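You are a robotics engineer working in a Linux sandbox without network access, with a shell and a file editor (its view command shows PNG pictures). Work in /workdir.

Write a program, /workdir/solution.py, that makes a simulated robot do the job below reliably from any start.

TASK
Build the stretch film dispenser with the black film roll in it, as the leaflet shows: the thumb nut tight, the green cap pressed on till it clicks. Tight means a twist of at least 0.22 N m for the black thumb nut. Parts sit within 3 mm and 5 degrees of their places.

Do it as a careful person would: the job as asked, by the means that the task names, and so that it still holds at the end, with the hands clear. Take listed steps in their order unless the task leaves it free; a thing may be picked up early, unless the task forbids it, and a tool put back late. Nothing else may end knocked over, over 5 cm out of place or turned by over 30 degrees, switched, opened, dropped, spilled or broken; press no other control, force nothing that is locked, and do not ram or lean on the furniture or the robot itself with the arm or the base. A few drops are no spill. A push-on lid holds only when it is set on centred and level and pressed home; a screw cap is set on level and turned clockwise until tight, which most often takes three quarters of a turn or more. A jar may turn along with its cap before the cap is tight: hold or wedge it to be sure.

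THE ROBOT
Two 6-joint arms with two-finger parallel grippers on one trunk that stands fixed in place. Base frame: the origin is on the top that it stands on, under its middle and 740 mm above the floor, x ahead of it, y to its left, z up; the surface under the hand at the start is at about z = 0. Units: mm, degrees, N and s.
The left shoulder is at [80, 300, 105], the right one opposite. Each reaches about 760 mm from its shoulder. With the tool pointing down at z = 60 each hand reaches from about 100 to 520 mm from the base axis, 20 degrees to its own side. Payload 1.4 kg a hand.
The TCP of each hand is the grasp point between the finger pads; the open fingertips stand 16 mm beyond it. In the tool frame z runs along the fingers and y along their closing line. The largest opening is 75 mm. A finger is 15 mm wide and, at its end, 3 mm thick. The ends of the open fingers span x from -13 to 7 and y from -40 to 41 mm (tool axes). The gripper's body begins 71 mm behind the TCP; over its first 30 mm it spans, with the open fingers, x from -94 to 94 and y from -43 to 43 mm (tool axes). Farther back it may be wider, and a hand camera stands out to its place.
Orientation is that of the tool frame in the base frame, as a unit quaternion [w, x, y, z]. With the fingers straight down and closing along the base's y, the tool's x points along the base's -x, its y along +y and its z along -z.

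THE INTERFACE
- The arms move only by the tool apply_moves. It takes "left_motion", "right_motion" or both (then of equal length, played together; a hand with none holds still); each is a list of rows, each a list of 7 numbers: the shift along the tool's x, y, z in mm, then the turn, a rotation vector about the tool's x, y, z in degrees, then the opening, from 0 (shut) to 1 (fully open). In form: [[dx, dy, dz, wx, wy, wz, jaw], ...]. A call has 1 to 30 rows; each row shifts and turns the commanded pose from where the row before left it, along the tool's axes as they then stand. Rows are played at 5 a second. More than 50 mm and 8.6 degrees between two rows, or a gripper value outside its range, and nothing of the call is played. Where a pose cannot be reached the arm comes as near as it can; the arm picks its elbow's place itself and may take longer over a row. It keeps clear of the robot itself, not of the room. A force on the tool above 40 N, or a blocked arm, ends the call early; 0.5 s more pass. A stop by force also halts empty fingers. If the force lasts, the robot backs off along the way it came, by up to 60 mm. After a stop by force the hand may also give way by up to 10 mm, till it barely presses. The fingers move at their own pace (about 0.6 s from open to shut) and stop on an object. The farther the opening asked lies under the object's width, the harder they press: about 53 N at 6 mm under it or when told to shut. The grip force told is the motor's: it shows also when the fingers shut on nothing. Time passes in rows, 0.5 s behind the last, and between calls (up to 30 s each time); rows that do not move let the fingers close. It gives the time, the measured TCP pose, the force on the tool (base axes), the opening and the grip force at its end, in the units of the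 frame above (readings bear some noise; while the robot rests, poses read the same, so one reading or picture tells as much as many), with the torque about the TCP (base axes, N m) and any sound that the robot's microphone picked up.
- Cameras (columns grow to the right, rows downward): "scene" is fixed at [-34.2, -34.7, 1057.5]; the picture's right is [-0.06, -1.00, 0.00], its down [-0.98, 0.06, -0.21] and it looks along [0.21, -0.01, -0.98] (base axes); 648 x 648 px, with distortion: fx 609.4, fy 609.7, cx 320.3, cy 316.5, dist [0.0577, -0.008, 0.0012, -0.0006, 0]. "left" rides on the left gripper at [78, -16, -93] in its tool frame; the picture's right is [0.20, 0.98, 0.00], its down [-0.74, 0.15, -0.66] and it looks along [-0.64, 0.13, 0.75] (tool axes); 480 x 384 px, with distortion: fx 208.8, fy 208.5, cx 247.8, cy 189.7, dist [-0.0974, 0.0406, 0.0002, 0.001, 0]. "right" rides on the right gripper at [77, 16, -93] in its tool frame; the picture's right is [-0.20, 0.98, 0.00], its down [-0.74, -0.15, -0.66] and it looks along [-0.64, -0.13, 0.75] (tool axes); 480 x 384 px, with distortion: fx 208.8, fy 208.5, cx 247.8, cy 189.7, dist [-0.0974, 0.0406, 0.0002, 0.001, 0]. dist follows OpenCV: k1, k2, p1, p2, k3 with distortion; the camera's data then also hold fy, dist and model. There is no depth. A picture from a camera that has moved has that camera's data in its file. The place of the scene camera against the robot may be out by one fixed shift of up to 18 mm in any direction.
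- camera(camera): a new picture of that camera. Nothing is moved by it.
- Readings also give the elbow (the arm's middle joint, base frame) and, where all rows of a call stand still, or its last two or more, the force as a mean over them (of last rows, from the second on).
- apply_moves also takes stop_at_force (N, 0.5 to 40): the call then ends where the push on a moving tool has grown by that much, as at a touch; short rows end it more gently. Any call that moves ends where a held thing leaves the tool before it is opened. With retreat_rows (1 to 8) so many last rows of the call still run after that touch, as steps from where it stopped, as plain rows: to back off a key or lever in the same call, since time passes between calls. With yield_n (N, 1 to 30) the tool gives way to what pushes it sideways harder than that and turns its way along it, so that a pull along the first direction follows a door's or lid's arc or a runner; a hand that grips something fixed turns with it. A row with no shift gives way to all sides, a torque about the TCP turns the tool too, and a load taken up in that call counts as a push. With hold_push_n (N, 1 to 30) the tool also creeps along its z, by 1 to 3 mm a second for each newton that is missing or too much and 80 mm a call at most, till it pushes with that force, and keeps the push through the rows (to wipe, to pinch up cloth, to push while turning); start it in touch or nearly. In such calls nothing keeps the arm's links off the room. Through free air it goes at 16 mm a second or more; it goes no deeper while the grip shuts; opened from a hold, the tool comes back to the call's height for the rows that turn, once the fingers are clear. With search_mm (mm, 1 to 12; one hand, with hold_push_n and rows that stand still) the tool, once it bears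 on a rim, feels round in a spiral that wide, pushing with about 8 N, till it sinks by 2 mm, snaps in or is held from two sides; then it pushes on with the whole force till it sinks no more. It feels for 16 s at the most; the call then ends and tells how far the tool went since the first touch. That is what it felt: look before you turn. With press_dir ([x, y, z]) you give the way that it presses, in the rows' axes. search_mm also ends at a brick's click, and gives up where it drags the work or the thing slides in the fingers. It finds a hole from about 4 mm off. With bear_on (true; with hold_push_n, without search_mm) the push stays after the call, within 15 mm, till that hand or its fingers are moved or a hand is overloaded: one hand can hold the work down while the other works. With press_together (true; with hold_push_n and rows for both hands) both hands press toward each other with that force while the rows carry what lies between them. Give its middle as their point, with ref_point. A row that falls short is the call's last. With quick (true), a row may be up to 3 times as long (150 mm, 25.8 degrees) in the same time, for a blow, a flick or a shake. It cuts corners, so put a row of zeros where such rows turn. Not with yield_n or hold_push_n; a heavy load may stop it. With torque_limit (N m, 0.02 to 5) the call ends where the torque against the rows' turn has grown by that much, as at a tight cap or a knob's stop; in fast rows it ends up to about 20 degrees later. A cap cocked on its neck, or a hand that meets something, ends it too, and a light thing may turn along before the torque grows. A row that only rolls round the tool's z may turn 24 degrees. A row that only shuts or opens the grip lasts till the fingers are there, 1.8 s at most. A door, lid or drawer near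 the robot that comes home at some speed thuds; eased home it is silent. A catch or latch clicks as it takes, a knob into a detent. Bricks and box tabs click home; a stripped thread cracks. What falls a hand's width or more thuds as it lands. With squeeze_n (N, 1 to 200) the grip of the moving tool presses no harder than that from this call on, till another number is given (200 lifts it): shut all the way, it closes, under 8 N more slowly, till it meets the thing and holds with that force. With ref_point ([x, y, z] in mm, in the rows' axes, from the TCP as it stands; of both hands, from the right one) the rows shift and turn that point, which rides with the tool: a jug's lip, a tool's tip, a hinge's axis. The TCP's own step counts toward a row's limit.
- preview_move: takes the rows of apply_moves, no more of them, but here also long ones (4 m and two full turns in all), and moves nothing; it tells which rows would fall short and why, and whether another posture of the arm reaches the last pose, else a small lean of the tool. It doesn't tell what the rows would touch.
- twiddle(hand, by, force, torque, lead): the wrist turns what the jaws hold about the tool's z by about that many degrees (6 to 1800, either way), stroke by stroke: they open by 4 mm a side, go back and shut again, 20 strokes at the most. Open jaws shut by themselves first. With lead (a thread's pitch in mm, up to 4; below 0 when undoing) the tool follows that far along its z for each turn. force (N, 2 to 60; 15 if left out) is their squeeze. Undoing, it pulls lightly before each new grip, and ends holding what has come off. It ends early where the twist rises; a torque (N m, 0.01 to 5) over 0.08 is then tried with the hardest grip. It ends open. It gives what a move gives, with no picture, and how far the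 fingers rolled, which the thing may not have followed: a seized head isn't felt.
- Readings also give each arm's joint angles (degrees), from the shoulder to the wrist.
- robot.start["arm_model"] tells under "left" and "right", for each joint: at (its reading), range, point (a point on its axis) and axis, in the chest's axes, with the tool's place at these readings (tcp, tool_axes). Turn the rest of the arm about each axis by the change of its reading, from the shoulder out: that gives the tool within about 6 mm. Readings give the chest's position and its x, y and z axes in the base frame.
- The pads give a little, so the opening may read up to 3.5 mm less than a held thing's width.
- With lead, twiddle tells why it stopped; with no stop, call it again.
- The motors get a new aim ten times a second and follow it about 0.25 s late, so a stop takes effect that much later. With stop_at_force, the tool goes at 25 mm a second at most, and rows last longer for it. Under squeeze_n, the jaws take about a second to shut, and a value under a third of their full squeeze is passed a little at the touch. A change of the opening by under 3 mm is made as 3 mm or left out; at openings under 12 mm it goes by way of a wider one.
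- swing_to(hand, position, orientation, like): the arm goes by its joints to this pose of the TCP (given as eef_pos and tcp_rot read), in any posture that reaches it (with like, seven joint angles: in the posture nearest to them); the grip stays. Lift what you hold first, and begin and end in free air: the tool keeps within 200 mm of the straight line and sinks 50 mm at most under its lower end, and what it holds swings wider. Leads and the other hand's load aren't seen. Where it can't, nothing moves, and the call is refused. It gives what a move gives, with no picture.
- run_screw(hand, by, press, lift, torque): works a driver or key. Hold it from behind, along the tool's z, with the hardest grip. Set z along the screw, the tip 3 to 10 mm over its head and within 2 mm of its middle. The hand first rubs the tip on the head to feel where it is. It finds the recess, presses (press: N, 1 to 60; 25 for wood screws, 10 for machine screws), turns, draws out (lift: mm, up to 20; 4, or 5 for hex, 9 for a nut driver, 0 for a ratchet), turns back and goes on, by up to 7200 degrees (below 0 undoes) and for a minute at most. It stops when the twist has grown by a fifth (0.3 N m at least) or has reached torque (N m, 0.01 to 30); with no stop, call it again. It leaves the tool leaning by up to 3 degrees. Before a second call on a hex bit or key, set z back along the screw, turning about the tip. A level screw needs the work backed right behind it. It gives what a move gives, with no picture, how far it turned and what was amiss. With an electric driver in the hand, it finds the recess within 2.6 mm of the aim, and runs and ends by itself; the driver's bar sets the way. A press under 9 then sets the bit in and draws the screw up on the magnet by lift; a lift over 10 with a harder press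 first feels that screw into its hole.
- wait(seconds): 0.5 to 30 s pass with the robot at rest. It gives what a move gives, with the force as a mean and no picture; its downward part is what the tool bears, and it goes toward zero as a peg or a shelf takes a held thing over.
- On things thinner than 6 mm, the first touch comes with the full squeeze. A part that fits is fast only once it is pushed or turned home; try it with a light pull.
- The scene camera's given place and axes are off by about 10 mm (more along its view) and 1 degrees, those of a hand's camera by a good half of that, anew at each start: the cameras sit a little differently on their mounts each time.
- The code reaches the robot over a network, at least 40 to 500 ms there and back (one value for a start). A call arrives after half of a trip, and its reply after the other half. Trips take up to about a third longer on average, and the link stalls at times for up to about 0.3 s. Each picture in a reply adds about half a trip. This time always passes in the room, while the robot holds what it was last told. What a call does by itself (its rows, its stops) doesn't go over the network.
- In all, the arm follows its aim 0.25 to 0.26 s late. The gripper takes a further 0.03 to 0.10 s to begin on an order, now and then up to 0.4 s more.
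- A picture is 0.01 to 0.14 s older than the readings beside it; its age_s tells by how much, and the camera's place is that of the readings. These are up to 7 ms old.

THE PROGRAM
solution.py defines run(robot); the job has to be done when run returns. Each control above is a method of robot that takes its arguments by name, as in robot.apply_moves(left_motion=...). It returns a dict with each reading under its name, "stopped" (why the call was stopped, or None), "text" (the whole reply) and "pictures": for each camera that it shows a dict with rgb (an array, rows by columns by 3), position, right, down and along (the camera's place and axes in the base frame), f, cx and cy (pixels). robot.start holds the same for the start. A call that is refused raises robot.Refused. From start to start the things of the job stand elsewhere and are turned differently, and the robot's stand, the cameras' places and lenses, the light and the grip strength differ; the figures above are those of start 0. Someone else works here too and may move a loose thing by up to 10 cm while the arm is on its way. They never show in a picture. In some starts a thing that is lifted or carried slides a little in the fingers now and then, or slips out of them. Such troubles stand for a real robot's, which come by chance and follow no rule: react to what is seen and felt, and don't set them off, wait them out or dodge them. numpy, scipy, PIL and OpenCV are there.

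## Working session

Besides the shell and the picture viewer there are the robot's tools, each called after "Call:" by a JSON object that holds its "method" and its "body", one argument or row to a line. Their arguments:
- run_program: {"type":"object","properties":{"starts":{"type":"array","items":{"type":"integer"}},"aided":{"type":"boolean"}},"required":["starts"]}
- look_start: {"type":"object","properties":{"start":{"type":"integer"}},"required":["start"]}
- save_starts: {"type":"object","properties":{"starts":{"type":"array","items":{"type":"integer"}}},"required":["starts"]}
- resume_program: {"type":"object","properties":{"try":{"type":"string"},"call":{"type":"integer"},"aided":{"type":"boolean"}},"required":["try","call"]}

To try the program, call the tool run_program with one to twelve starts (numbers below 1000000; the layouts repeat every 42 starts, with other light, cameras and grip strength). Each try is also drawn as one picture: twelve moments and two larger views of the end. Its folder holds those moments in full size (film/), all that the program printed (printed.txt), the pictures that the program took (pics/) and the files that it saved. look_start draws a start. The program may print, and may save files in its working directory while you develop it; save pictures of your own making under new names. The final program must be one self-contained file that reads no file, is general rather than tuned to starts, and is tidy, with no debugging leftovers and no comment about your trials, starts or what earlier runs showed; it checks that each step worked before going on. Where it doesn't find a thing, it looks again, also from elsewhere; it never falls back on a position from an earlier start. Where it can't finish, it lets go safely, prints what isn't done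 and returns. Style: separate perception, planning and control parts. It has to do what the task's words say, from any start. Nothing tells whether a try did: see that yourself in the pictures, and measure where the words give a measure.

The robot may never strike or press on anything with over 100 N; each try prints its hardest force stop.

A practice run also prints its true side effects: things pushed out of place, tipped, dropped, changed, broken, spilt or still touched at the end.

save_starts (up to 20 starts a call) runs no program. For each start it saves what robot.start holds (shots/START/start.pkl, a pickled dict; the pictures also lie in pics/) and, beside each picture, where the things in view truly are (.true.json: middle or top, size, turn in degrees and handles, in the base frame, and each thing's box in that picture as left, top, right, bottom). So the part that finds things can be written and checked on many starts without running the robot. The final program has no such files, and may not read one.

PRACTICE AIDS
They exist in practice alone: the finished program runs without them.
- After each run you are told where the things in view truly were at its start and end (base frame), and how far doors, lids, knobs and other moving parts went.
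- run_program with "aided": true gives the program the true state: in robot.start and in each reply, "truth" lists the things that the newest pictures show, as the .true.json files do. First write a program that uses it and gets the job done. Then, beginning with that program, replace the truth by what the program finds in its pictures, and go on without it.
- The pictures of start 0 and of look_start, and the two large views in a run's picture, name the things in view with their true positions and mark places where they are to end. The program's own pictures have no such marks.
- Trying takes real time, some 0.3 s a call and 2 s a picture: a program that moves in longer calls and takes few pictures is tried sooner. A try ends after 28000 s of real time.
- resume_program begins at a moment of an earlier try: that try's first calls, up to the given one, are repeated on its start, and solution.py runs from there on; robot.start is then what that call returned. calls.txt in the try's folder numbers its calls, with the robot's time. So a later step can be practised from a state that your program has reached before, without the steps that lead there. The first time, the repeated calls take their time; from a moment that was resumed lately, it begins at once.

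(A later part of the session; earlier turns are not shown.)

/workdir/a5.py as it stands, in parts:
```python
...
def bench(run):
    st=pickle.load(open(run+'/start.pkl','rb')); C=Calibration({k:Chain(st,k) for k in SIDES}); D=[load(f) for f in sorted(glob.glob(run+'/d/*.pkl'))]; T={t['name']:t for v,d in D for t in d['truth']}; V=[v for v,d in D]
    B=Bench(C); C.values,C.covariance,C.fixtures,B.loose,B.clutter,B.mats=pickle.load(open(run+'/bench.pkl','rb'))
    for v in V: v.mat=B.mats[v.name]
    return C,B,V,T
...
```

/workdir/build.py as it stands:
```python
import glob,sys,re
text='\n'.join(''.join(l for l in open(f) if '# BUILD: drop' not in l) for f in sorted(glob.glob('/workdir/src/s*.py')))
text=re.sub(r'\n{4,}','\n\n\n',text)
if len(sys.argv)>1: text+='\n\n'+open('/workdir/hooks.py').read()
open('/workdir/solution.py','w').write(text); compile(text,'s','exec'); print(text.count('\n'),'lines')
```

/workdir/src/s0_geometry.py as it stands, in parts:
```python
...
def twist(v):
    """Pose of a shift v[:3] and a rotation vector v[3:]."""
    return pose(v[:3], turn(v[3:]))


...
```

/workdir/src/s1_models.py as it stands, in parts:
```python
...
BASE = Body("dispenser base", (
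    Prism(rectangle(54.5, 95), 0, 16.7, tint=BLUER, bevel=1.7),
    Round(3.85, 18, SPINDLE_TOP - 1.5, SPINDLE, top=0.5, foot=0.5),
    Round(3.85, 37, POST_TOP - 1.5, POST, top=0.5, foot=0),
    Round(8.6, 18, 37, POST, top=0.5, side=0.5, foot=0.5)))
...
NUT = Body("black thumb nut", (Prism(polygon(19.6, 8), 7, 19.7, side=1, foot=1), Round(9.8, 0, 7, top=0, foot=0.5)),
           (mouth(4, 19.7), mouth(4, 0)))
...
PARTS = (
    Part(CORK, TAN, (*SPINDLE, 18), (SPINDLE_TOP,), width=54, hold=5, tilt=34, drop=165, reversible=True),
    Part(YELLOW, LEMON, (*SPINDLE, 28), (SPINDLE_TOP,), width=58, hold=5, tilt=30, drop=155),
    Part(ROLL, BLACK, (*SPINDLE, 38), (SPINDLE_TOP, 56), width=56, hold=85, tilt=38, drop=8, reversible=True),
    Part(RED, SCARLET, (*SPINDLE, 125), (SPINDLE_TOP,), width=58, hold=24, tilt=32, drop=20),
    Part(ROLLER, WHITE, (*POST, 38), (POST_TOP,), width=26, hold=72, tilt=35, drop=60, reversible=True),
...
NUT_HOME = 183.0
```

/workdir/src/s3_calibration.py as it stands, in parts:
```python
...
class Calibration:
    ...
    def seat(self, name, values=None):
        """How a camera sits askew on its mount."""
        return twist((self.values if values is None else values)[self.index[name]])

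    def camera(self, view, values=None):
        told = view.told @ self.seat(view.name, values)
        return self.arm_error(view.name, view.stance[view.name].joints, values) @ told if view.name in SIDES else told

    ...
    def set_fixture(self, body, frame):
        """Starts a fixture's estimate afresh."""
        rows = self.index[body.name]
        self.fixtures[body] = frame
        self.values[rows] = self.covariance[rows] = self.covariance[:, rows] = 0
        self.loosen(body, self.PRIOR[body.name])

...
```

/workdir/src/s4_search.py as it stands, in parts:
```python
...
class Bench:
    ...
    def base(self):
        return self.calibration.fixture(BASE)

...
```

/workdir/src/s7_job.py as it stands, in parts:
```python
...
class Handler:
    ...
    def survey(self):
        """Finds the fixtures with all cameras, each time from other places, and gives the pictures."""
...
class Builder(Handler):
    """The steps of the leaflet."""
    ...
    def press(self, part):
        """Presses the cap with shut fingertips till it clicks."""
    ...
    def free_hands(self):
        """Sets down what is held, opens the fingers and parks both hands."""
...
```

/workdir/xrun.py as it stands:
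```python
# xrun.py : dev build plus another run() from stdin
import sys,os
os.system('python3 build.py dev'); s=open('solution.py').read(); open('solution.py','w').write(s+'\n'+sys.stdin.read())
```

Call:
{"method": "run_program", "body": {
  "starts": [906910,354964,401109,340230,62360,845108,710893,685540,695203,855072,227355,51500]
}}

```text
start 906910: the program ran to its end; ended at 1370 s after 691 calls; force stops 0; side effects: none; picture: runs/056_start906910/film.png
truly, at the start (base frame, mm): cork brake disc middle [201.0, 189.0, 5.0], turned -70.0 degrees; yellow core plug middle [416.0, 53.0, 14.0], turned -87.0 degrees; black film roll middle [480.0, 248.0, 53.0], turned -152.0 degrees; red core plug middle [489.0, -220.0, 18.0], turned -94.0 degrees; white guide roller middle [388.0, -245.0, 69.0], turned -90.0 degrees; bridge bar middle [327.0, -193.0, 23.0], turned -87.0 degrees; brass collar middle [408.0, -24.0, 6.0], turned -57.0 degrees; black thumb nut middle [184.0, 26.0, 10.0], turned -45.0 degrees; green end cap middle [494.0, -6.0, 9.0], turned -43.0 degrees; amber shade middle [395.0, 290.0, 43.0], turned 90.0 degrees; amber shade middle [445.0, 370.0, 43.0], turned 90.0 degrees; amber shade middle [345.0, 370.0, 43.0], turned 90.0 degrees; silver knob middle [280.0, 300.0, 9.0], turned 90.0 degrees; silver knob middle [260.0, 370.0, 9.0], turned 90.0 degrees; brass sleeve middle [435.0, 485.0, 15.0], turned 90.0 degrees; brass sleeve middle [435.0, 570.0, 15.0], turned 90.0 degrees
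truly, at the end (base frame, mm): cork brake disc middle [304.0, 58.0, 23.0], turned -125.0 degrees; yellow core plug middle [306.0, 57.0, 42.0], turned -53.0 degrees; black film roll middle [306.0, 57.0, 90.0], turned 107.0 degrees; red core plug middle [305.0, 57.0, 143.0], turned -19.0 degrees; white guide roller middle [305.0, -27.0, 99.0], turned -55.0 degrees; bridge bar middle [306.0, 14.0, 166.0], turned -90.0 degrees; brass collar middle [305.0, 58.0, 177.0], turned -72.0 degrees; black thumb nut middle [305.0, 58.0, 193.0], turned -31.0 degrees; green end cap middle [305.0, -28.0, 182.0], turned 7.0 degrees; amber shade middle [345.0, 370.0, 43.0], turned 90.0 degrees; silver knob middle [260.0, 370.0, 9.0], turned 90.0 degrees; silver knob middle [280.0, 300.0, 9.0], turned 90.0 degrees; amber shade middle [395.0, 290.0, 43.0], turned 90.0 degrees; amber shade middle [445.0, 370.0, 43.0], turned 90.0 degrees; table lamp base middle [310.0, 570.0, 41.0], turned -90.0 degrees; brass sleeve middle [435.0, 485.0, 15.0], turned 90.0 degrees
The dispenser is built.

start 354964: the program ran to its end; ended at 1347 s after 697 calls; force stops 0; side effects: none; picture: runs/056_start354964/film.png
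truly, at the start (base frame, mm): cork brake disc middle [142.0, -128.0, 5.0], turned 151.0 degrees; yellow core plug middle [153.0, 33.0, 14.0], turned -21.0 degrees; black film roll middle [345.0, 203.0, 53.0], turned 92.0 degrees; red core plug middle [190.0, 252.0, 18.0], turned 103.0 degrees; white guide roller middle [388.0, -245.0, 69.0], turned -90.0 degrees; bridge bar middle [330.0, -200.0, 23.0], turned -90.0 degrees; brass collar middle [341.0, -360.0, 6.0], turned 78.0 degrees; black thumb nut middle [165.0, -242.0, 10.0], turned -172.0 degrees; green end cap middle [480.0, -41.0, 9.0], turned 40.0 degrees; amber shade middle [395.0, 290.0, 43.0], turned 90.0 degrees; amber shade middle [445.0, 370.0, 43.0], turned 90.0 degrees; amber shade middle [345.0, 370.0, 43.0], turned 90.0 degrees; silver knob middle [280.0, 300.0, 9.0], turned 90.0 degrees; brass sleeve middle [435.0, 485.0, 15.0], turned 90.0 degrees; brass sleeve middle [435.0, 570.0, 15.0], turned 90.0 degrees; table lamp base middle [310.0, 570.0, 41.0], turned -90.0 degrees
truly, at the end (base frame, mm): cork brake disc middle [306.0, 57.0, 23.0], turned -174.0 degrees; yellow core plug middle [306.0, 57.0, 42.0], turned 6.0 degrees; black film roll middle [306.0, 57.0, 90.0], turned 53.0 degrees; red core plug middle [306.0, 58.0, 143.0], turned 79.0 degrees; white guide roller middle [305.0, -28.0, 99.0], turned -54.0 degrees; bridge bar middle [305.0, 14.0, 166.0], turned -91.0 degrees; brass collar middle [305.0, 58.0, 177.0], turned 144.0 degrees; black thumb nut middle [305.0, 57.0, 193.0], turned -128.0 degrees; green end cap middle [305.0, -28.0, 180.0], turned 7.0 degrees; amber shade middle [345.0, 370.0, 43.0], turned 90.0 degrees; silver knob middle [260.0, 370.0, 9.0], turned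 90.0 degrees; silver knob middle [280.0, 300.0, 9.0], turned 90.0 degrees; amber shade middle [395.0, 290.0, 43.0], turned 90.0 degrees; amber shade middle [445.0, 370.0, 43.0], turned 90.0 degrees; table lamp base middle [310.0, 570.0, 41.0], turned -90.0 degrees; blue plug middle [367.0, -595.0, 7.0], turned -90.0 degrees
The dispenser is built.

start 401109: the program ran to its end; ended at 1114 s after 710 calls; force stops 0; side effects: none; picture: runs/056_start401109/film.png
truly, at the start (base frame, mm): cork brake disc middle [327.0, 195.0, 5.0], turned 134.0 degrees; yellow core plug middle [474.0, -12.0, 14.0], turned -108.0 degrees; black film roll middle [468.0, 205.0, 53.0], turned 132.0 degrees; red core plug middle [176.0, 38.0, 18.0], turned 86.0 degrees; white guide roller middle [388.0, -245.0, 69.0], turned -90.0 degrees; bridge bar middle [329.0, -196.0, 23.0], turned -90.0 degrees; brass collar middle [431.0, 58.0, 6.0], turned 170.0 degrees; black thumb nut middle [181.0, 154.0, 10.0], turned 92.0 degrees; green end cap middle [133.0, -28.0, 9.0], turned 69.0 degrees; amber shade middle [395.0, 290.0, 43.0], turned 90.0 degrees; amber shade middle [445.0, 370.0, 43.0], turned 90.0 degrees; amber shade middle [345.0, 370.0, 43.0], turned 90.0 degrees; silver knob middle [280.0, 300.0, 9.0], turned 90.0 degrees; silver knob middle [260.0, 370.0, 9.0], turned 90.0 degrees; brass sleeve middle [435.0, 485.0, 15.0], turned 90.0 degrees; brass sleeve middle [435.0, 570.0, 15.0], turned 90.0 degrees
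truly, at the end (base frame, mm): cork brake disc middle [305.0, 57.0, 23.0], turned 54.0 degrees; yellow core plug middle [305.0, 58.0, 42.0], turned -144.0 degrees; black film roll middle [305.0, 58.0, 90.0], turned 97.0 degrees; red core plug middle [305.0, 58.0, 143.0], turned 112.0 degrees; white guide roller middle [306.0, -27.0, 99.0], turned -54.0 degrees; bridge bar middle [305.0, 15.0, 166.0], turned -90.0 degrees; brass collar middle [306.0, 57.0, 177.0], turned -125.0 degrees; black thumb nut middle [305.0, 58.0, 193.0], turned 2.0 degrees; green end cap middle [305.0, -27.0, 180.0], turned 44.0 degrees; amber shade middle [345.0, 370.0, 43.0], turned 90.0 degrees; silver knob middle [260.0, 370.0, 9.0], turned 90.0 degrees; amber shade middle [395.0, 290.0, 43.0], turned 90.0 degrees; silver knob middle [280.0, 300.0, 9.0], turned 90.0 degrees; amber shade middle [445.0, 370.0, 43.0], turned 90.0 degrees; brass sleeve middle [435.0, 485.0, 15.0], turned 90.0 degrees; table lamp base middle [310.0, 570.0, 41.0], turned -90.0 degrees
The dispenser is built.

start 340230: the program ran to its end; ended at 1083 s after 719 calls; force stops 0; side effects: none; picture: runs/056_start340230/film.png
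truly, at the start (base frame, mm): cork brake disc middle [162.0, 79.0, 5.0], turned 152.0 degrees; yellow core plug middle [356.0, 201.0, 14.0], turned 88.0 degrees; black film roll middle [450.0, -43.0, 53.0], turned 87.0 degrees; red core plug middle [148.0, -80.0, 18.0], turned -1.0 degrees; white guide roller middle [388.0, -245.0, 69.0], turned -90.0 degrees; bridge bar middle [330.0, -200.0, 23.0], turned -90.0 degrees; brass collar middle [484.0, -167.0, 6.0], turned 169.0 degrees; black thumb nut middle [180.0, -155.0, 10.0], turned -35.0 degrees; green end cap middle [484.0, 114.0, 9.0], turned -133.0 degrees; amber shade middle [395.0, 290.0, 43.0], turned 90.0 degrees; amber shade middle [345.0, 370.0, 43.0], turned 90.0 degrees; amber shade middle [445.0, 370.0, 43.0], turned 90.0 degrees; silver knob middle [260.0, 370.0, 9.0], turned 90.0 degrees; brass sleeve middle [435.0, 485.0, 15.0], turned 90.0 degrees; brass sleeve middle [435.0, 570.0, 15.0], turned 90.0 degrees; table lamp base middle [310.0, 570.0, 41.0], turned -90.0 degrees
truly, at the end (base frame, mm): cork brake disc middle [305.0, 58.0, 23.0], turned 141.0 degrees; yellow core plug middle [305.0, 58.0, 42.0], turned 3.0 degrees; black film roll middle [306.0, 58.0, 90.0], turned 126.0 degrees; red core plug middle [306.0, 58.0, 143.0], turned 34.0 degrees; white guide roller middle [305.0, -28.0, 99.0], turned -55.0 degrees; bridge bar middle [305.0, 15.0, 166.0], turned -90.0 degrees; brass collar middle [305.0, 58.0, 177.0], turned -155.0 degrees; black thumb nut middle [305.0, 57.0, 193.0], turned -47.0 degrees; green end cap middle [305.0, -28.0, 180.0], turned -154.0 degrees; amber shade middle [345.0, 370.0, 43.0], turned 90.0 degrees; silver knob middle [260.0, 370.0, 9.0], turned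 90.0 degrees; silver knob middle [280.0, 300.0, 9.0], turned 90.0 degrees; amber shade middle [445.0, 370.0, 43.0], turned 90.0 degrees; table lamp base middle [310.0, 570.0, 41.0], turned -90.0 degrees; blue plug middle [367.0, -595.0, 7.0], turned -90.0 degrees; brass sleeve middle [435.0, 655.0, 15.0], turned 90.0 degrees
The dispenser is built.

start 62360: the program ran to its end; ended at 1351 s after 911 calls; force stops 0; side effects: none; picture: runs/056_start62360/film.png
truly, at the start (base frame, mm): cork brake disc middle [505.0, 143.0, 5.0], turned 38.0 degrees; yellow core plug middle [418.0, 36.0, 14.0], turned 172.0 degrees; black film roll middle [500.0, 251.0, 53.0], turned -62.0 degrees; red core plug middle [226.0, 275.0, 18.0], turned -2.0 degrees; white guide roller middle [388.0, -145.0, 69.0], turned -90.0 degrees; bridge bar middle [324.0, -91.0, 23.0], turned -91.0 degrees; brass collar middle [108.0, -134.0, 6.0], turned 29.0 degrees; black thumb nut middle [488.0, -58.0, 10.0], turned -122.0 degrees; green end cap middle [121.0, 72.0, 9.0], turned -167.0 degrees; amber shade middle [395.0, 390.0, 43.0], turned 90.0 degrees; silver knob middle [280.0, 400.0, 9.0], turned 90.0 degrees; amber shade middle [445.0, 470.0, 43.0], turned 90.0 degrees; amber shade middle [345.0, 470.0, 43.0], turned 90.0 degrees; dispenser base middle [305.0, 115.0, 98.0], turned -90.0 degrees; blue plug middle [367.0, -495.0, 7.0], turned -90.0 degrees; silver knob middle [260.0, 470.0, 9.0], turned 90.0 degrees
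truly, at the end (base frame, mm): cork brake disc middle [305.0, 157.0, 23.0], turned 10.0 degrees; yellow core plug middle [306.0, 157.0, 42.0], turned -127.0 degrees; black film roll middle [306.0, 158.0, 90.0], turned -89.0 degrees; red core plug middle [306.0, 158.0, 143.0], turned 59.0 degrees; white guide roller middle [305.0, 72.0, 99.0], turned -68.0 degrees; bridge bar middle [306.0, 116.0, 166.0], turned -90.0 degrees; brass collar middle [306.0, 158.0, 177.0], turned 81.0 degrees; black thumb nut middle [305.0, 158.0, 193.0], turned 169.0 degrees; green end cap middle [305.0, 73.0, 180.0], turned -145.0 degrees; amber shade middle [395.0, 390.0, 43.0], turned 90.0 degrees; amber shade middle [345.0, 470.0, 43.0], turned 90.0 degrees; silver knob middle [280.0, 400.0, 9.0], turned 90.0 degrees; silver knob middle [260.0, 470.0, 9.0], turned 90.0 degrees; amber shade middle [445.0, 470.0, 43.0], turned 90.0 degrees; blue plug middle [367.0, -495.0, 7.0], turned -90.0 degrees; dispenser base middle [305.0, 115.0, 98.0], turned -90.0 degrees
Setback: something holds the right hand up
The dispenser is built.

start 845108: the program ran to its end; ended at 1819 s after 1275 calls; force stops 0; side effects: none; picture: runs/056_start845108/film.png
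truly, at the start (base frame, mm): cork brake disc middle [120.0, 128.0, 5.0], turned -143.0 degrees; yellow core plug middle [428.0, 75.0, 14.0], turned 29.0 degrees; black film roll middle [149.0, -1.0, 53.0], turned 99.0 degrees; red core plug middle [434.0, -11.0, 18.0], turned 86.0 degrees; white guide roller middle [388.0, -245.0, 69.0], turned -90.0 degrees; bridge bar middle [330.0, -200.0, 23.0], turned -90.0 degrees; brass collar middle [269.0, -111.0, 10.0], turned 7.0 degrees; black thumb nut middle [369.0, -329.0, 10.0], turned -38.0 degrees; green end cap middle [188.0, -119.0, 9.0], turned 0.0 degrees; amber shade middle [395.0, 290.0, 43.0], turned 90.0 degrees; amber shade middle [445.0, 370.0, 43.0], turned 90.0 degrees; amber shade middle [345.0, 370.0, 43.0], turned 90.0 degrees; silver knob middle [280.0, 300.0, 9.0], turned 90.0 degrees; silver knob middle [260.0, 370.0, 9.0], turned 90.0 degrees; brass sleeve middle [435.0, 485.0, 15.0], turned 90.0 degrees; brass sleeve middle [435.0, 570.0, 15.0], turned 90.0 degrees
truly, at the end (base frame, mm): cork brake disc middle [305.0, 57.0, 23.0], turned -50.0 degrees; yellow core plug middle [305.0, 57.0, 42.0], turned 35.0 degrees; black film roll middle [305.0, 57.0, 90.0], turned 133.0 degrees; red core plug middle [305.0, 57.0, 143.0], turned 150.0 degrees; white guide roller middle [306.0, -28.0, 99.0], turned -54.0 degrees; bridge bar middle [305.0, 14.0, 166.0], turned -89.0 degrees; brass collar middle [305.0, 58.0, 177.0], turned 147.0 degrees; black thumb nut middle [305.0, 58.0, 193.0], turned 10.0 degrees; green end cap middle [305.0, -27.0, 182.0], turned 21.0 degrees; amber shade middle [345.0, 370.0, 43.0], turned 90.0 degrees; silver knob middle [260.0, 370.0, 9.0], turned 90.0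 degrees; silver knob middle [280.0, 300.0, 9.0], turned 90.0 degrees; amber shade middle [395.0, 290.0, 43.0], turned 90.0 degrees; amber shade middle [445.0, 370.0, 43.0], turned 90.0 degrees; table lamp base middle [310.0, 570.0, 41.0], turned -90.0 degrees; brass sleeve middle [435.0, 485.0, 15.0], turned 90.0 degrees
Setback: the red core plug does not go on
Setback: no way to take the brass collar
Setback: the black thumb nut does not go on
The dispenser is built.

start 710893: the program ran to its end; ended at 1152 s after 635 calls; force stops 0; side effects: none; picture: runs/056_start710893/film.png
truly, at the start (base frame, mm): cork brake disc middle [183.0, 132.0, 5.0], turned 87.0 degrees; yellow core plug middle [347.0, 196.0, 14.0], turned -79.0 degrees; black film roll middle [517.0, 200.0, 53.0], turned 72.0 degrees; red core plug middle [456.0, -17.0, 18.0], turned -104.0 degrees; white guide roller middle [388.0, -245.0, 69.0], turned -90.0 degrees; bridge bar middle [330.0, -200.0, 23.0], turned -90.0 degrees; brass collar middle [194.0, -245.0, 6.0], turned -108.0 degrees; black thumb nut middle [82.0, -42.0, 10.0], turned 72.0 degrees; green end cap middle [161.0, 54.0, 9.0], turned -151.0 degrees; amber shade middle [395.0, 290.0, 43.0], turned 90.0 degrees; amber shade middle [445.0, 370.0, 43.0], turned 90.0 degrees; amber shade middle [345.0, 370.0, 43.0], turned 90.0 degrees; silver knob middle [280.0, 300.0, 9.0], turned 90.0 degrees; silver knob middle [260.0, 370.0, 9.0], turned 90.0 degrees; brass sleeve middle [435.0, 485.0, 15.0], turned 90.0 degrees; brass sleeve middle [435.0, 570.0, 15.0], turned 90.0 degrees
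truly, at the end (base frame, mm): cork brake disc middle [305.0, 57.0, 23.0], turned 138.0 degrees; yellow core plug middle [305.0, 57.0, 42.0], turned -162.0 degrees; black film roll middle [305.0, 57.0, 90.0], turned 32.0 degrees; red core plug middle [305.0, 57.0, 143.0], turned -98.0 degrees; white guide roller middle [305.0, -28.0, 99.0], turned -55.0 degrees; bridge bar middle [305.0, 16.0, 166.0], turned -90.0 degrees; brass collar middle [305.0, 58.0, 177.0], turned -24.0 degrees; black thumb nut middle [305.0, 58.0, 193.0], turned -51.0 degrees; green end cap middle [305.0, -27.0, 180.0], turned 174.0 degrees; amber shade middle [345.0, 370.0, 43.0], turned 90.0 degrees; silver knob middle [260.0, 370.0, 9.0], turned 90.0 degrees; silver knob middle [280.0, 300.0, 9.0], turned 90.0 degrees; amber shade middle [395.0, 290.0, 43.0], turned 90.0 degrees; amber shade middle [445.0, 370.0, 43.0], turned 90.0 degrees; brass sleeve middle [435.0, 485.0, 15.0], turned 90.0 degrees; table lamp base middle [310.0, 570.0, 41.0], turned -90.0 degrees
The dispenser is built.

start 685540: the program ran to its end; ended at 1006 s after 640 calls; force stops 0; side effects: none; picture: runs/056_start685540/film.png
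truly, at the start (base frame, mm): cork brake disc middle [466.0, 10.0, 5.0], turned 63.0 degrees; yellow core plug middle [168.0, 13.0, 14.0], turned -46.0 degrees; black film roll middle [479.0, 118.0, 53.0], turned 169.0 degrees; red core plug middle [502.0, -193.0, 18.0], turned -180.0 degrees; white guide roller middle [388.0, -245.0, 69.0], turned -90.0 degrees; bridge bar middle [325.0, -194.0, 23.0], turned -80.0 degrees; brass collar middle [400.0, -59.0, 6.0], turned 1.0 degrees; black thumb nut middle [237.0, 196.0, 10.0], turned -172.0 degrees; green end cap middle [149.0, -138.0, 9.0], turned 81.0 degrees; amber shade middle [395.0, 290.0, 43.0], turned 90.0 degrees; amber shade middle [445.0, 370.0, 43.0], turned 90.0 degrees; amber shade middle [345.0, 370.0, 43.0], turned 90.0 degrees; silver knob middle [280.0, 300.0, 9.0], turned 90.0 degrees; silver knob middle [260.0, 370.0, 9.0], turned 90.0 degrees; brass sleeve middle [435.0, 485.0, 15.0], turned 90.0 degrees; brass sleeve middle [435.0, 570.0, 15.0], turned 90.0 degrees
truly, at the end (base frame, mm): cork brake disc middle [305.0, 57.0, 23.0], turned 92.0 degrees; yellow core plug middle [305.0, 57.0, 42.0], turned -11.0 degrees; black film roll middle [306.0, 57.0, 90.0], turned 158.0 degrees; red core plug middle [306.0, 58.0, 143.0], turned 179.0 degrees; white guide roller middle [305.0, -28.0, 99.0], turned -55.0 degrees; bridge bar middle [306.0, 14.0, 166.0], turned -90.0 degrees; brass collar middle [305.0, 57.0, 177.0], turned -10.0 degrees; black thumb nut middle [305.0, 58.0, 193.0], turned 108.0 degrees; green end cap middle [305.0, -27.0, 180.0], turned 115.0 degrees; amber shade middle [345.0, 370.0, 43.0], turned 90.0 degrees; silver knob middle [260.0, 370.0, 9.0], turned 90.0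 degrees; silver knob middle [280.0, 300.0, 9.0], turned 90.0 degrees; amber shade middle [395.0, 290.0, 43.0], turned 90.0 degrees; amber shade middle [445.0, 370.0, 43.0], turned 90.0 degrees; table lamp base middle [310.0, 570.0, 41.0], turned -90.0 degrees; brass sleeve middle [435.0, 485.0, 15.0], turned 90.0 degrees
The dispenser is built.

start 695203: the program ran to its end; ended at 1107 s after 722 calls; force stops 0; side effects: none; picture: runs/056_start695203/film.png
truly, at the start (base frame, mm): cork brake disc middle [375.0, 276.0, 5.0], turned 85.0 degrees; yellow core plug middle [216.0, 328.0, 14.0], turned -81.0 degrees; black film roll middle [484.0, 207.0, 53.0], turned 96.0 degrees; red core plug middle [442.0, 24.0, 18.0], turned -69.0 degrees; white guide roller middle [388.0, -145.0, 69.0], turned -90.0 degrees; bridge bar middle [330.0, -100.0, 23.0], turned -90.0 degrees; brass collar middle [498.0, 143.0, 6.0], turned 117.0 degrees; black thumb nut middle [108.0, -36.0, 10.0], turned -173.0 degrees; green end cap middle [409.0, 113.0, 9.0], turned -49.0 degrees; amber shade middle [395.0, 390.0, 43.0], turned 90.0 degrees; silver knob middle [280.0, 400.0, 9.0], turned 90.0 degrees; amber shade middle [445.0, 470.0, 43.0], turned 90.0 degrees; amber shade middle [345.0, 470.0, 43.0], turned 90.0 degrees; dispenser base middle [305.0, 115.0, 98.0], turned -90.0 degrees; blue plug middle [367.0, -495.0, 7.0], turned -90.0 degrees; silver knob middle [260.0, 470.0, 9.0], turned 90.0 degrees
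truly, at the end (base frame, mm): cork brake disc middle [305.0, 157.0, 23.0], turned 43.0 degrees; yellow core plug middle [305.0, 157.0, 42.0], turned -166.0 degrees; black film roll middle [306.0, 157.0, 90.0], turned 83.0 degrees; red core plug middle [305.0, 157.0, 143.0], turned -23.0 degrees; white guide roller middle [306.0, 72.0, 99.0], turned -68.0 degrees; bridge bar middle [304.0, 116.0, 166.0], turned -90.0 degrees; brass collar middle [306.0, 157.0, 177.0], turned 78.0 degrees; black thumb nut middle [305.0, 158.0, 193.0], turned -137.0 degrees; green end cap middle [305.0, 73.0, 180.0], turned 31.0 degrees; amber shade middle [395.0, 390.0, 43.0], turned 90.0 degrees; amber shade middle [345.0, 470.0, 43.0], turned 90.0 degrees; silver knob middle [280.0, 400.0, 9.0], turned 90.0 degrees; silver knob middle [260.0, 470.0, 9.0], turned 90.0 degrees; amber shade middle [445.0, 470.0, 43.0], turned 90.0 degrees; blue plug middle [367.0, -495.0, 7.0], turned -90.0 degrees; dispenser base middle [305.0, 115.0, 98.0], turned -90.0 degrees
The dispenser is built.

start 855072: the program ran to its end; ended at 1217 s after 780 calls; force stops 0; side effects: none; picture: runs/056_start855072/film.png
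truly, at the start (base frame, mm): cork brake disc middle [111.0, 148.0, 5.0], turned -95.0 degrees; yellow core plug middle [418.0, 300.0, 14.0], turned -133.0 degrees; black film roll middle [284.0, 284.0, 53.0], turned -71.0 degrees; red core plug middle [477.0, 74.0, 18.0], turned -3.0 degrees; white guide roller middle [388.0, -145.0, 69.0], turned -90.0 degrees; bridge bar middle [330.0, -100.0, 23.0], turned -90.0 degrees; brass collar middle [416.0, 220.0, 6.0], turned 167.0 degrees; black thumb nut middle [351.0, -236.0, 10.0], turned -134.0 degrees; green end cap middle [506.0, -47.0, 9.0], turned 88.0 degrees; amber shade middle [395.0, 390.0, 43.0], turned 90.0 degrees; silver knob middle [280.0, 400.0, 9.0], turned 90.0 degrees; amber shade middle [445.0, 470.0, 43.0], turned 90.0 degrees; amber shade middle [345.0, 470.0, 43.0], turned 90.0 degrees; blue plug middle [367.0, -495.0, 7.0], turned -90.0 degrees; dispenser base middle [305.0, 115.0, 98.0], turned -90.0 degrees; silver knob middle [260.0, 470.0, 9.0], turned 90.0 degrees
truly, at the end (base frame, mm): cork brake disc middle [305.0, 157.0, 23.0], turned 23.0 degrees; yellow core plug middle [306.0, 158.0, 42.0], turned 106.0 degrees; black film roll middle [306.0, 157.0, 90.0], turned -116.0 degrees; red core plug middle [306.0, 158.0, 143.0], turned -48.0 degrees; white guide roller middle [306.0, 73.0, 99.0], turned -60.0 degrees; bridge bar middle [306.0, 116.0, 166.0], turned -90.0 degrees; brass collar middle [306.0, 158.0, 177.0], turned 178.0 degrees; black thumb nut middle [305.0, 158.0, 193.0], turned -113.0 degrees; green end cap middle [305.0, 73.0, 180.0], turned 107.0 degrees; amber shade middle [345.0, 470.0, 43.0], turned 90.0 degrees; amber shade middle [395.0, 390.0, 43.0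], turned 90.0 degrees; silver knob middle [280.0, 400.0, 9.0], turned 90.0 degrees; silver knob middle [260.0, 470.0, 9.0], turned 90.0 degrees; blue plug middle [367.0, -495.0, 7.0], turned -90.0 degrees; amber shade middle [445.0, 470.0, 43.0], turned 90.0 degrees; dispenser base middle [305.0, 115.0, 98.0], turned -90.0 degrees
Setback: something holds the left hand up
Setback: something holds the left hand up
The dispenser is built.

start 227355: the program ran to its end; ended at 1326 s after 661 calls; force stops 0; side effects: none; picture: runs/056_start227355/film.png
truly, at the start (base frame, mm): cork brake disc middle [327.0, 195.0, 5.0], turned 134.0 degrees; yellow core plug middle [474.0, -12.0, 14.0], turned -108.0 degrees; black film roll middle [468.0, 205.0, 53.0], turned 132.0 degrees; red core plug middle [176.0, 38.0, 18.0], turned 86.0 degrees; white guide roller middle [388.0, -245.0, 69.0], turned -90.0 degrees; bridge bar middle [329.0, -196.0, 23.0], turned -90.0 degrees; brass collar middle [431.0, 58.0, 6.0], turned 170.0 degrees; black thumb nut middle [181.0, 154.0, 10.0], turned 92.0 degrees; green end cap middle [133.0, -28.0, 9.0], turned 69.0 degrees; amber shade middle [395.0, 290.0, 43.0], turned 90.0 degrees; amber shade middle [445.0, 370.0, 43.0], turned 90.0 degrees; amber shade middle [345.0, 370.0, 43.0], turned 90.0 degrees; silver knob middle [280.0, 300.0, 9.0], turned 90.0 degrees; silver knob middle [260.0, 370.0, 9.0], turned 90.0 degrees; brass sleeve middle [435.0, 485.0, 15.0], turned 90.0 degrees; brass sleeve middle [435.0, 570.0, 15.0], turned 90.0 degrees
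truly, at the end (base frame, mm): cork brake disc middle [305.0, 57.0, 23.0], turned 140.0 degrees; yellow core plug middle [306.0, 57.0, 42.0], turned -144.0 degrees; black film roll middle [306.0, 57.0, 90.0], turned 96.0 degrees; red core plug middle [306.0, 57.0, 143.0], turned 112.0 degrees; white guide roller middle [305.0, -28.0, 99.0], turned -55.0 degrees; bridge bar middle [305.0, 15.0, 166.0], turned -91.0 degrees; brass collar middle [306.0, 57.0, 177.0], turned -154.0 degrees; black thumb nut middle [305.0, 58.0, 193.0], turned 15.0 degrees; green end cap middle [305.0, -27.0, 180.0], turned 43.0 degrees; amber shade middle [345.0, 370.0, 43.0], turned 90.0 degrees; silver knob middle [260.0, 370.0, 9.0], turned 90.0 degrees; amber shade middle [395.0, 290.0, 43.0], turned 90.0 degrees; silver knob middle [280.0, 300.0, 9.0], turned 90.0 degrees; amber shade middle [445.0, 370.0, 43.0], turned 90.0 degrees; table lamp base middle [310.0, 570.0, 41.0], turned -90.0 degrees; blue plug middle [367.0, -595.0, 7.0], turned -90.0 degrees
The dispenser is built.

start 51500: the program ran to its end; ended at 1006 s after 685 calls; force stops 0; side effects: none; picture: runs/056_start51500/film.png
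truly, at the start (base frame, mm): cork brake disc middle [156.0, -16.0, 5.0], turned -12.0 degrees; yellow core plug middle [277.0, 174.0, 14.0], turned -76.0 degrees; black film roll middle [435.0, 167.0, 53.0], turned -171.0 degrees; red core plug middle [109.0, -99.0, 18.0], turned 102.0 degrees; white guide roller middle [388.0, -245.0, 69.0], turned -90.0 degrees; bridge bar middle [330.0, -200.0, 23.0], turned -90.0 degrees; brass collar middle [439.0, -83.0, 6.0], turned -90.0 degrees; black thumb nut middle [363.0, -331.0, 10.0], turned -11.0 degrees; green end cap middle [167.0, -201.0, 9.0], turned 142.0 degrees; amber shade middle [395.0, 290.0, 43.0], turned 90.0 degrees; amber shade middle [445.0, 370.0, 43.0], turned 90.0 degrees; amber shade middle [345.0, 370.0, 43.0], turned 90.0 degrees; silver knob middle [280.0, 300.0, 9.0], turned 90.0 degrees; brass sleeve middle [435.0, 485.0, 15.0], turned 90.0 degrees; brass sleeve middle [435.0, 570.0, 15.0], turned 90.0 degrees; table lamp base middle [310.0, 570.0, 41.0], turned -90.0 degrees
truly, at the end (base frame, mm): cork brake disc middle [306.0, 58.0, 23.0], turned 23.0 degrees; yellow core plug middle [306.0, 57.0, 42.0], turned -86.0 degrees; black film roll middle [305.0, 57.0, 90.0], turned 164.0 degrees; red core plug middle [305.0, 58.0, 143.0], turned 151.0 degrees; white guide roller middle [306.0, -27.0, 99.0], turned -55.0 degrees; bridge bar middle [305.0, 15.0, 166.0], turned -90.0 degrees; brass collar middle [305.0, 58.0, 177.0], turned -59.0 degrees; black thumb nut middle [305.0, 58.0, 193.0], turned 25.0 degrees; green end cap middle [305.0, -28.0, 182.0], turned -169.0 degrees; amber shade middle [345.0, 370.0, 43.0], turned 90.0 degrees; silver knob middle [260.0, 370.0, 9.0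], turned 90.0 degrees; silver knob middle [280.0, 300.0, 9.0], turned 90.0 degrees; amber shade middle [395.0, 290.0, 43.0], turned 90.0 degrees; amber shade middle [445.0, 370.0, 43.0], turned 90.0 degrees; table lamp base middle [310.0, 570.0, 41.0], turned -90.0 degrees; blue plug middle [367.0, -595.0, 7.0], turned -90.0 degrees
The dispenser is built.
```

```bash
cd /workdir; python3 xrun.py <<'E'
def _run(robot):
    def cap(r):
        tr=r.get('truth') or []; print([(t['centre'],t['yaw'],t['tilt'],t['foot_top_z']) for t in (tr.get('things',[]) if isinstance(tr,dict) else tr) if 'cap' in t['name']])
    cap(robot.camera(camera='scene'))
    robot.start['pictures']={n:robot.camera(camera=n)['pictures'][n] for n in ('left','right','scene')}
    b=Builder(robot); b.survey()
    if b.bench.base[1,1]<0: b.rig.calibration.set_fixture(BASE,b.bench.base@twist([0,0,0,0,0,180]))
    for p in PARTS: b.bench.mounted[p]=twist([*p.seat[:2],NUT_HOME if p.body is NUT else p.seat[2],0,0,90])
    b.survey(); b.rig.sounds.clear()
    try: b.press(PARTS[-1])
    except Setback as e: print(e)
    print('sounds',b.rig.sounds); b.free_hands(); cap(robot.camera(camera='scene'))
E
for s in 906910 845108 51500; do tail -16 runs/056_start$s/calls.txt | awk '{printf "%s:%s ",$1,substr($4,1,3)}'; echo; done
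```

```text
2307 lines
676:app 677:app 678:cam 679:cam 680:app 681:app 682:app 683:app 684:cam 685:app 686:app 687:app 688:app 689:app 690:app 691:app 
1260:app 1261:app 1262:cam 1263:cam 1264:app 1265:app 1266:app 1267:app 1268:cam 1269:app 1270:app 1271:app 1272:app 1273:app 1274:app 1275:app 
670:cam 671:app 672:app 673:cam 674:cam 675:app 676:app 677:app 678:app 679:app 680:cam 681:cam 682:app 683:app 684:app 685:app 
```

Call:
{"method": "resume_program", "body": {
  "try": "056_start906910",
  "call": 691,
  "aided": true
}}

```text
start 906910: the program ran to its end; ended at 1603 s after 79 calls; force stops 0; side effects: none; picture: runs/057_start906910/film.png
truly, at the start (base frame, mm): cork brake disc middle [201.0, 189.0, 5.0], turned -70.0 degrees; yellow core plug middle [416.0, 53.0, 14.0], turned -87.0 degrees; black film roll middle [480.0, 248.0, 53.0], turned -152.0 degrees; red core plug middle [489.0, -220.0, 18.0], turned -94.0 degrees; white guide roller middle [388.0, -245.0, 69.0], turned -90.0 degrees; bridge bar middle [327.0, -193.0, 23.0], turned -87.0 degrees; brass collar middle [408.0, -24.0, 6.0], turned -57.0 degrees; black thumb nut middle [184.0, 26.0, 10.0], turned -45.0 degrees; green end cap middle [494.0, -6.0, 9.0], turned -43.0 degrees; amber shade middle [395.0, 290.0, 43.0], turned 90.0 degrees; amber shade middle [445.0, 370.0, 43.0], turned 90.0 degrees; amber shade middle [345.0, 370.0, 43.0], turned 90.0 degrees; silver knob middle [280.0, 300.0, 9.0], turned 90.0 degrees; silver knob middle [260.0, 370.0, 9.0], turned 90.0 degrees; brass sleeve middle [435.0, 485.0, 15.0], turned 90.0 degrees; brass sleeve middle [435.0, 570.0, 15.0], turned 90.0 degrees
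truly, at the end (base frame, mm): cork brake disc middle [304.0, 58.0, 23.0], turned -125.0 degrees; yellow core plug middle [306.0, 57.0, 42.0], turned -53.0 degrees; black film roll middle [306.0, 57.0, 90.0], turned 107.0 degrees; red core plug middle [305.0, 58.0, 143.0], turned -19.0 degrees; white guide roller middle [306.0, -27.0, 99.0], turned -55.0 degrees; bridge bar middle [306.0, 14.0, 166.0], turned -90.0 degrees; brass collar middle [305.0, 58.0, 177.0], turned -72.0 degrees; black thumb nut middle [305.0, 58.0, 193.0], turned -31.0 degrees; green end cap middle [305.0, -27.0, 182.0], turned 7.0 degrees; amber shade middle [345.0, 370.0, 43.0], turned 90.0 degrees; silver knob middle [260.0, 370.0, 9.0], turned 90.0 degrees; silver knob middle [280.0, 300.0, 9.0], turned 90.0 degrees; amber shade middle [395.0, 290.0, 43.0], turned 90.0 degrees; amber shade middle [445.0, 370.0, 43.0], turned 90.0 degrees; table lamp base middle [310.0, 570.0, 41.0], turned -90.0 degrees; brass sleeve middle [435.0, 485.0, 15.0], turned 90.0 degrees
[([305.0, -28.0, 182.0], 7.0, 0, [173.0, 190.0])]
the green end cap has not clicked
sounds []
[([305.0, -27.0, 182.0], 7.0, 0, [173.0, 190.0])]
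real 159 cpu 84 robot 1602
```

Call:
{"method": "resume_program", "body": {
  "try": "056_start51500",
  "call": 685,
  "aided": true
}}

```text
start 51500: the program ran to its end; ended at 1162 s after 83 calls; force stops 0; side effects: none; picture: runs/058_start51500/film.png
truly, at the start (base frame, mm): cork brake disc middle [156.0, -16.0, 5.0], turned -12.0 degrees; yellow core plug middle [277.0, 174.0, 14.0], turned -76.0 degrees; black film roll middle [435.0, 167.0, 53.0], turned -171.0 degrees; red core plug middle [109.0, -99.0, 18.0], turned 102.0 degrees; white guide roller middle [388.0, -245.0, 69.0], turned -90.0 degrees; bridge bar middle [330.0, -200.0, 23.0], turned -90.0 degrees; brass collar middle [439.0, -83.0, 6.0], turned -90.0 degrees; black thumb nut middle [363.0, -331.0, 10.0], turned -11.0 degrees; green end cap middle [167.0, -201.0, 9.0], turned 142.0 degrees; amber shade middle [395.0, 290.0, 43.0], turned 90.0 degrees; amber shade middle [445.0, 370.0, 43.0], turned 90.0 degrees; amber shade middle [345.0, 370.0, 43.0], turned 90.0 degrees; silver knob middle [280.0, 300.0, 9.0], turned 90.0 degrees; brass sleeve middle [435.0, 485.0, 15.0], turned 90.0 degrees; brass sleeve middle [435.0, 570.0, 15.0], turned 90.0 degrees; table lamp base middle [310.0, 570.0, 41.0], turned -90.0 degrees
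truly, at the end (base frame, mm): cork brake disc middle [306.0, 58.0, 23.0], turned 23.0 degrees; yellow core plug middle [306.0, 57.0, 42.0], turned -86.0 degrees; black film roll middle [305.0, 57.0, 90.0], turned 164.0 degrees; red core plug middle [305.0, 58.0, 143.0], turned 151.0 degrees; white guide roller middle [306.0, -27.0, 99.0], turned -55.0 degrees; bridge bar middle [305.0, 15.0, 166.0], turned -90.0 degrees; brass collar middle [305.0, 58.0, 177.0], turned -59.0 degrees; black thumb nut middle [305.0, 58.0, 193.0], turned 25.0 degrees; green end cap middle [305.0, -28.0, 182.0], turned -169.0 degrees; amber shade middle [345.0, 370.0, 43.0], turned 90.0 degrees; silver knob middle [260.0, 370.0, 9.0], turned 90.0 degrees; silver knob middle [280.0, 300.0, 9.0], turned 90.0 degrees; amber shade middle [395.0, 290.0, 43.0], turned 90.0 degrees; amber shade middle [445.0, 370.0, 43.0], turned 90.0 degrees; table lamp base middle [310.0, 570.0, 41.0], turned -90.0 degrees; brass sleeve middle [435.0, 485.0, 15.0], turned 90.0 degrees
[([305.0, -28.0, 182.0], -169.0, 0, [173.0, 190.0])]
the green end cap has not clicked
sounds []
[([305.0, -28.0, 182.0], -169.0, 0, [173.0, 190.0])]
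real 82 cpu 30 robot 1162
```

Call:
{"method": "resume_program", "body": {
  "try": "056_start845108",
  "call": 1275,
  "aided": true
}}

```text
start 845108: the program ran to its end; ended at 1982 s after 84 calls; force stops 0; side effects: none; picture: runs/059_start845108/film.png
truly, at the start (base frame, mm): cork brake disc middle [120.0, 128.0, 5.0], turned -143.0 degrees; yellow core plug middle [428.0, 75.0, 14.0], turned 29.0 degrees; black film roll middle [149.0, -1.0, 53.0], turned 99.0 degrees; red core plug middle [434.0, -11.0, 18.0], turned 86.0 degrees; white guide roller middle [388.0, -245.0, 69.0], turned -90.0 degrees; bridge bar middle [330.0, -200.0, 23.0], turned -90.0 degrees; brass collar middle [269.0, -111.0, 10.0], turned 7.0 degrees; black thumb nut middle [369.0, -329.0, 10.0], turned -38.0 degrees; green end cap middle [188.0, -119.0, 9.0], turned 0.0 degrees; amber shade middle [395.0, 290.0, 43.0], turned 90.0 degrees; amber shade middle [445.0, 370.0, 43.0], turned 90.0 degrees; amber shade middle [345.0, 370.0, 43.0], turned 90.0 degrees; silver knob middle [280.0, 300.0, 9.0], turned 90.0 degrees; silver knob middle [260.0, 370.0, 9.0], turned 90.0 degrees; brass sleeve middle [435.0, 485.0, 15.0], turned 90.0 degrees; brass sleeve middle [435.0, 570.0, 15.0], turned 90.0 degrees
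truly, at the end (base frame, mm): cork brake disc middle [305.0, 57.0, 23.0], turned -50.0 degrees; yellow core plug middle [305.0, 57.0, 42.0], turned 35.0 degrees; black film roll middle [305.0, 57.0, 90.0], turned 133.0 degrees; red core plug middle [305.0, 57.0, 143.0], turned 150.0 degrees; white guide roller middle [306.0, -27.0, 99.0], turned -54.0 degrees; bridge bar middle [305.0, 14.0, 166.0], turned -89.0 degrees; brass collar middle [305.0, 58.0, 177.0], turned 147.0 degrees; black thumb nut middle [305.0, 58.0, 193.0], turned 10.0 degrees; green end cap middle [305.0, -27.0, 182.0], turned 22.0 degrees; amber shade middle [345.0, 370.0, 43.0], turned 90.0 degrees; silver knob middle [260.0, 370.0, 9.0], turned 90.0 degrees; silver knob middle [280.0, 300.0, 9.0], turned 90.0 degrees; amber shade middle [395.0, 290.0, 43.0], turned 90.0 degrees; amber shade middle [445.0, 370.0, 43.0], turned 90.0 degrees; table lamp base middle [310.0, 570.0, 41.0], turned -90.0 degrees; brass sleeve middle [435.0, 485.0, 15.0], turned 90.0 degrees
[([305.0, -27.0, 182.0], 21.0, 0, [173.0, 190.0])]
the green end cap has not clicked
sounds []
[([305.0, -27.0, 182.0], 22.0, 0, [173.0, 190.0])]
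real 85 cpu 33 robot 1982
```

```bash
cd /workdir; python3 build.py; md5sum solution.py keep/solution_v4.py; wc -l solution.py; python3 -m py_compile solution.py && echo compiled; grep -nE "open\(|pickle|imwrite|imread|\.save|truth|json" solution.py | head
```

```text
2223 lines
4e6d17e657c192600c850889f69ac106  solution.py
4e6d17e657c192600c850889f69ac106  keep/solution_v4.py
2223 solution.py
compiled
```

```bash
cd /workdir; ls; ls -d */05[4-9]* 2>/dev/null | head -40; for r in 057_start906910 058_start51500 059_start845108; do echo "== $r"; ./lg $r 2>&1 | grep -i force | tail -8; done
```

```text
__pycache__
a1.py
a2.py
a3.py
a4.py
a5.py
a6.py
a7.py
a8.py
bound.pkl
build.py
bundle.py
c1.py
c10.py
c11.py
c12.py
c13.py
c14.py
c15.py
c16.py
c2.py
c3.py
c4.py
c5.py
c6.py
c7.py
c8.py
c9.py
cal0.pkl
cal_a.pkl
cal_b.pkl
cal_boot.pkl
cal_c.pkl
cal_d.pkl
cal_e.pkl
cal_f.pkl
colours.pkl
d1.py
d2.py
d3.py
d4.py
d5.py
d6.py
d7.py
d8.py
d9.py
dbg.py
dev.py
dims.py
e1.py
ed.py
hooks.py
keep
lg
lib.py
mont.py
pics
runs
shots
sm
solution.py
src
src_old
st2.py
start0
stats.py
t.py
t1.py
t2.py
t3.py
t4.py
t5.py
t6.py
t7.py
t8.py
t9.py
u1.py
u2.py
u3.py
v
vis.py
w1.py
w2.py
w3.py
w4.py
w5.py
xp.py
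xrun.py
runs/054_start241029
runs/054_start255135
runs/054_start327054
runs/054_start40
runs/054_start403211
runs/054_start41
runs/054_start414238
runs/054_start83702
runs/054_start848789
runs/054_start971809
runs/055_start327054
runs/056_start227355
runs/056_start340230
runs/056_start354964
runs/056_start401109
runs/056_start51500
runs/056_start62360
runs/056_start685540
runs/056_start695203
runs/056_start710893
runs/056_start845108
runs/056_start855072
runs/056_start906910
runs/057_start906910
runs/058_start51500
runs/059_start845108
== 057_start906910
 69 1579 force right [-3.3, -3.5, 18.4]
 70 1582 force right [-3.4, -4.3, 20.7]
 71 1584 force right [-3.9, -5.0, 22.2]
 72 1587 force right [-5.4, -5.7, 23.1]
 73 1589 force right [-5.6, -6.7, 25.1]
 74 1592 force right [-6.3, -6.7, 27.8]
== 058_start51500
 74 1147 force right [-2.6, -4.0, 19.3]
 75 1148 force right [-4.0, -3.9, 21.0]
 76 1150 force right [-5.1, -5.8, 22.0]
 77 1152 force right [-5.6, -6.7, 23.8]
 78 1154 force right [-5.4, -5.7, 26.5]
== 059_start845108
 74 1964 force right [-2.9, -3.7, 19.8]
 75 1966 force right [-2.7, -3.6, 20.9]
 76 1968 force right [-3.7, -4.2, 22.1]
 77 1970 force right [-5.3, -5.0, 22.5]
 78 1972 force right [-6.0, -5.8, 24.8]
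 79 1974 force right [-6.1, -6.6, 26.9]
```

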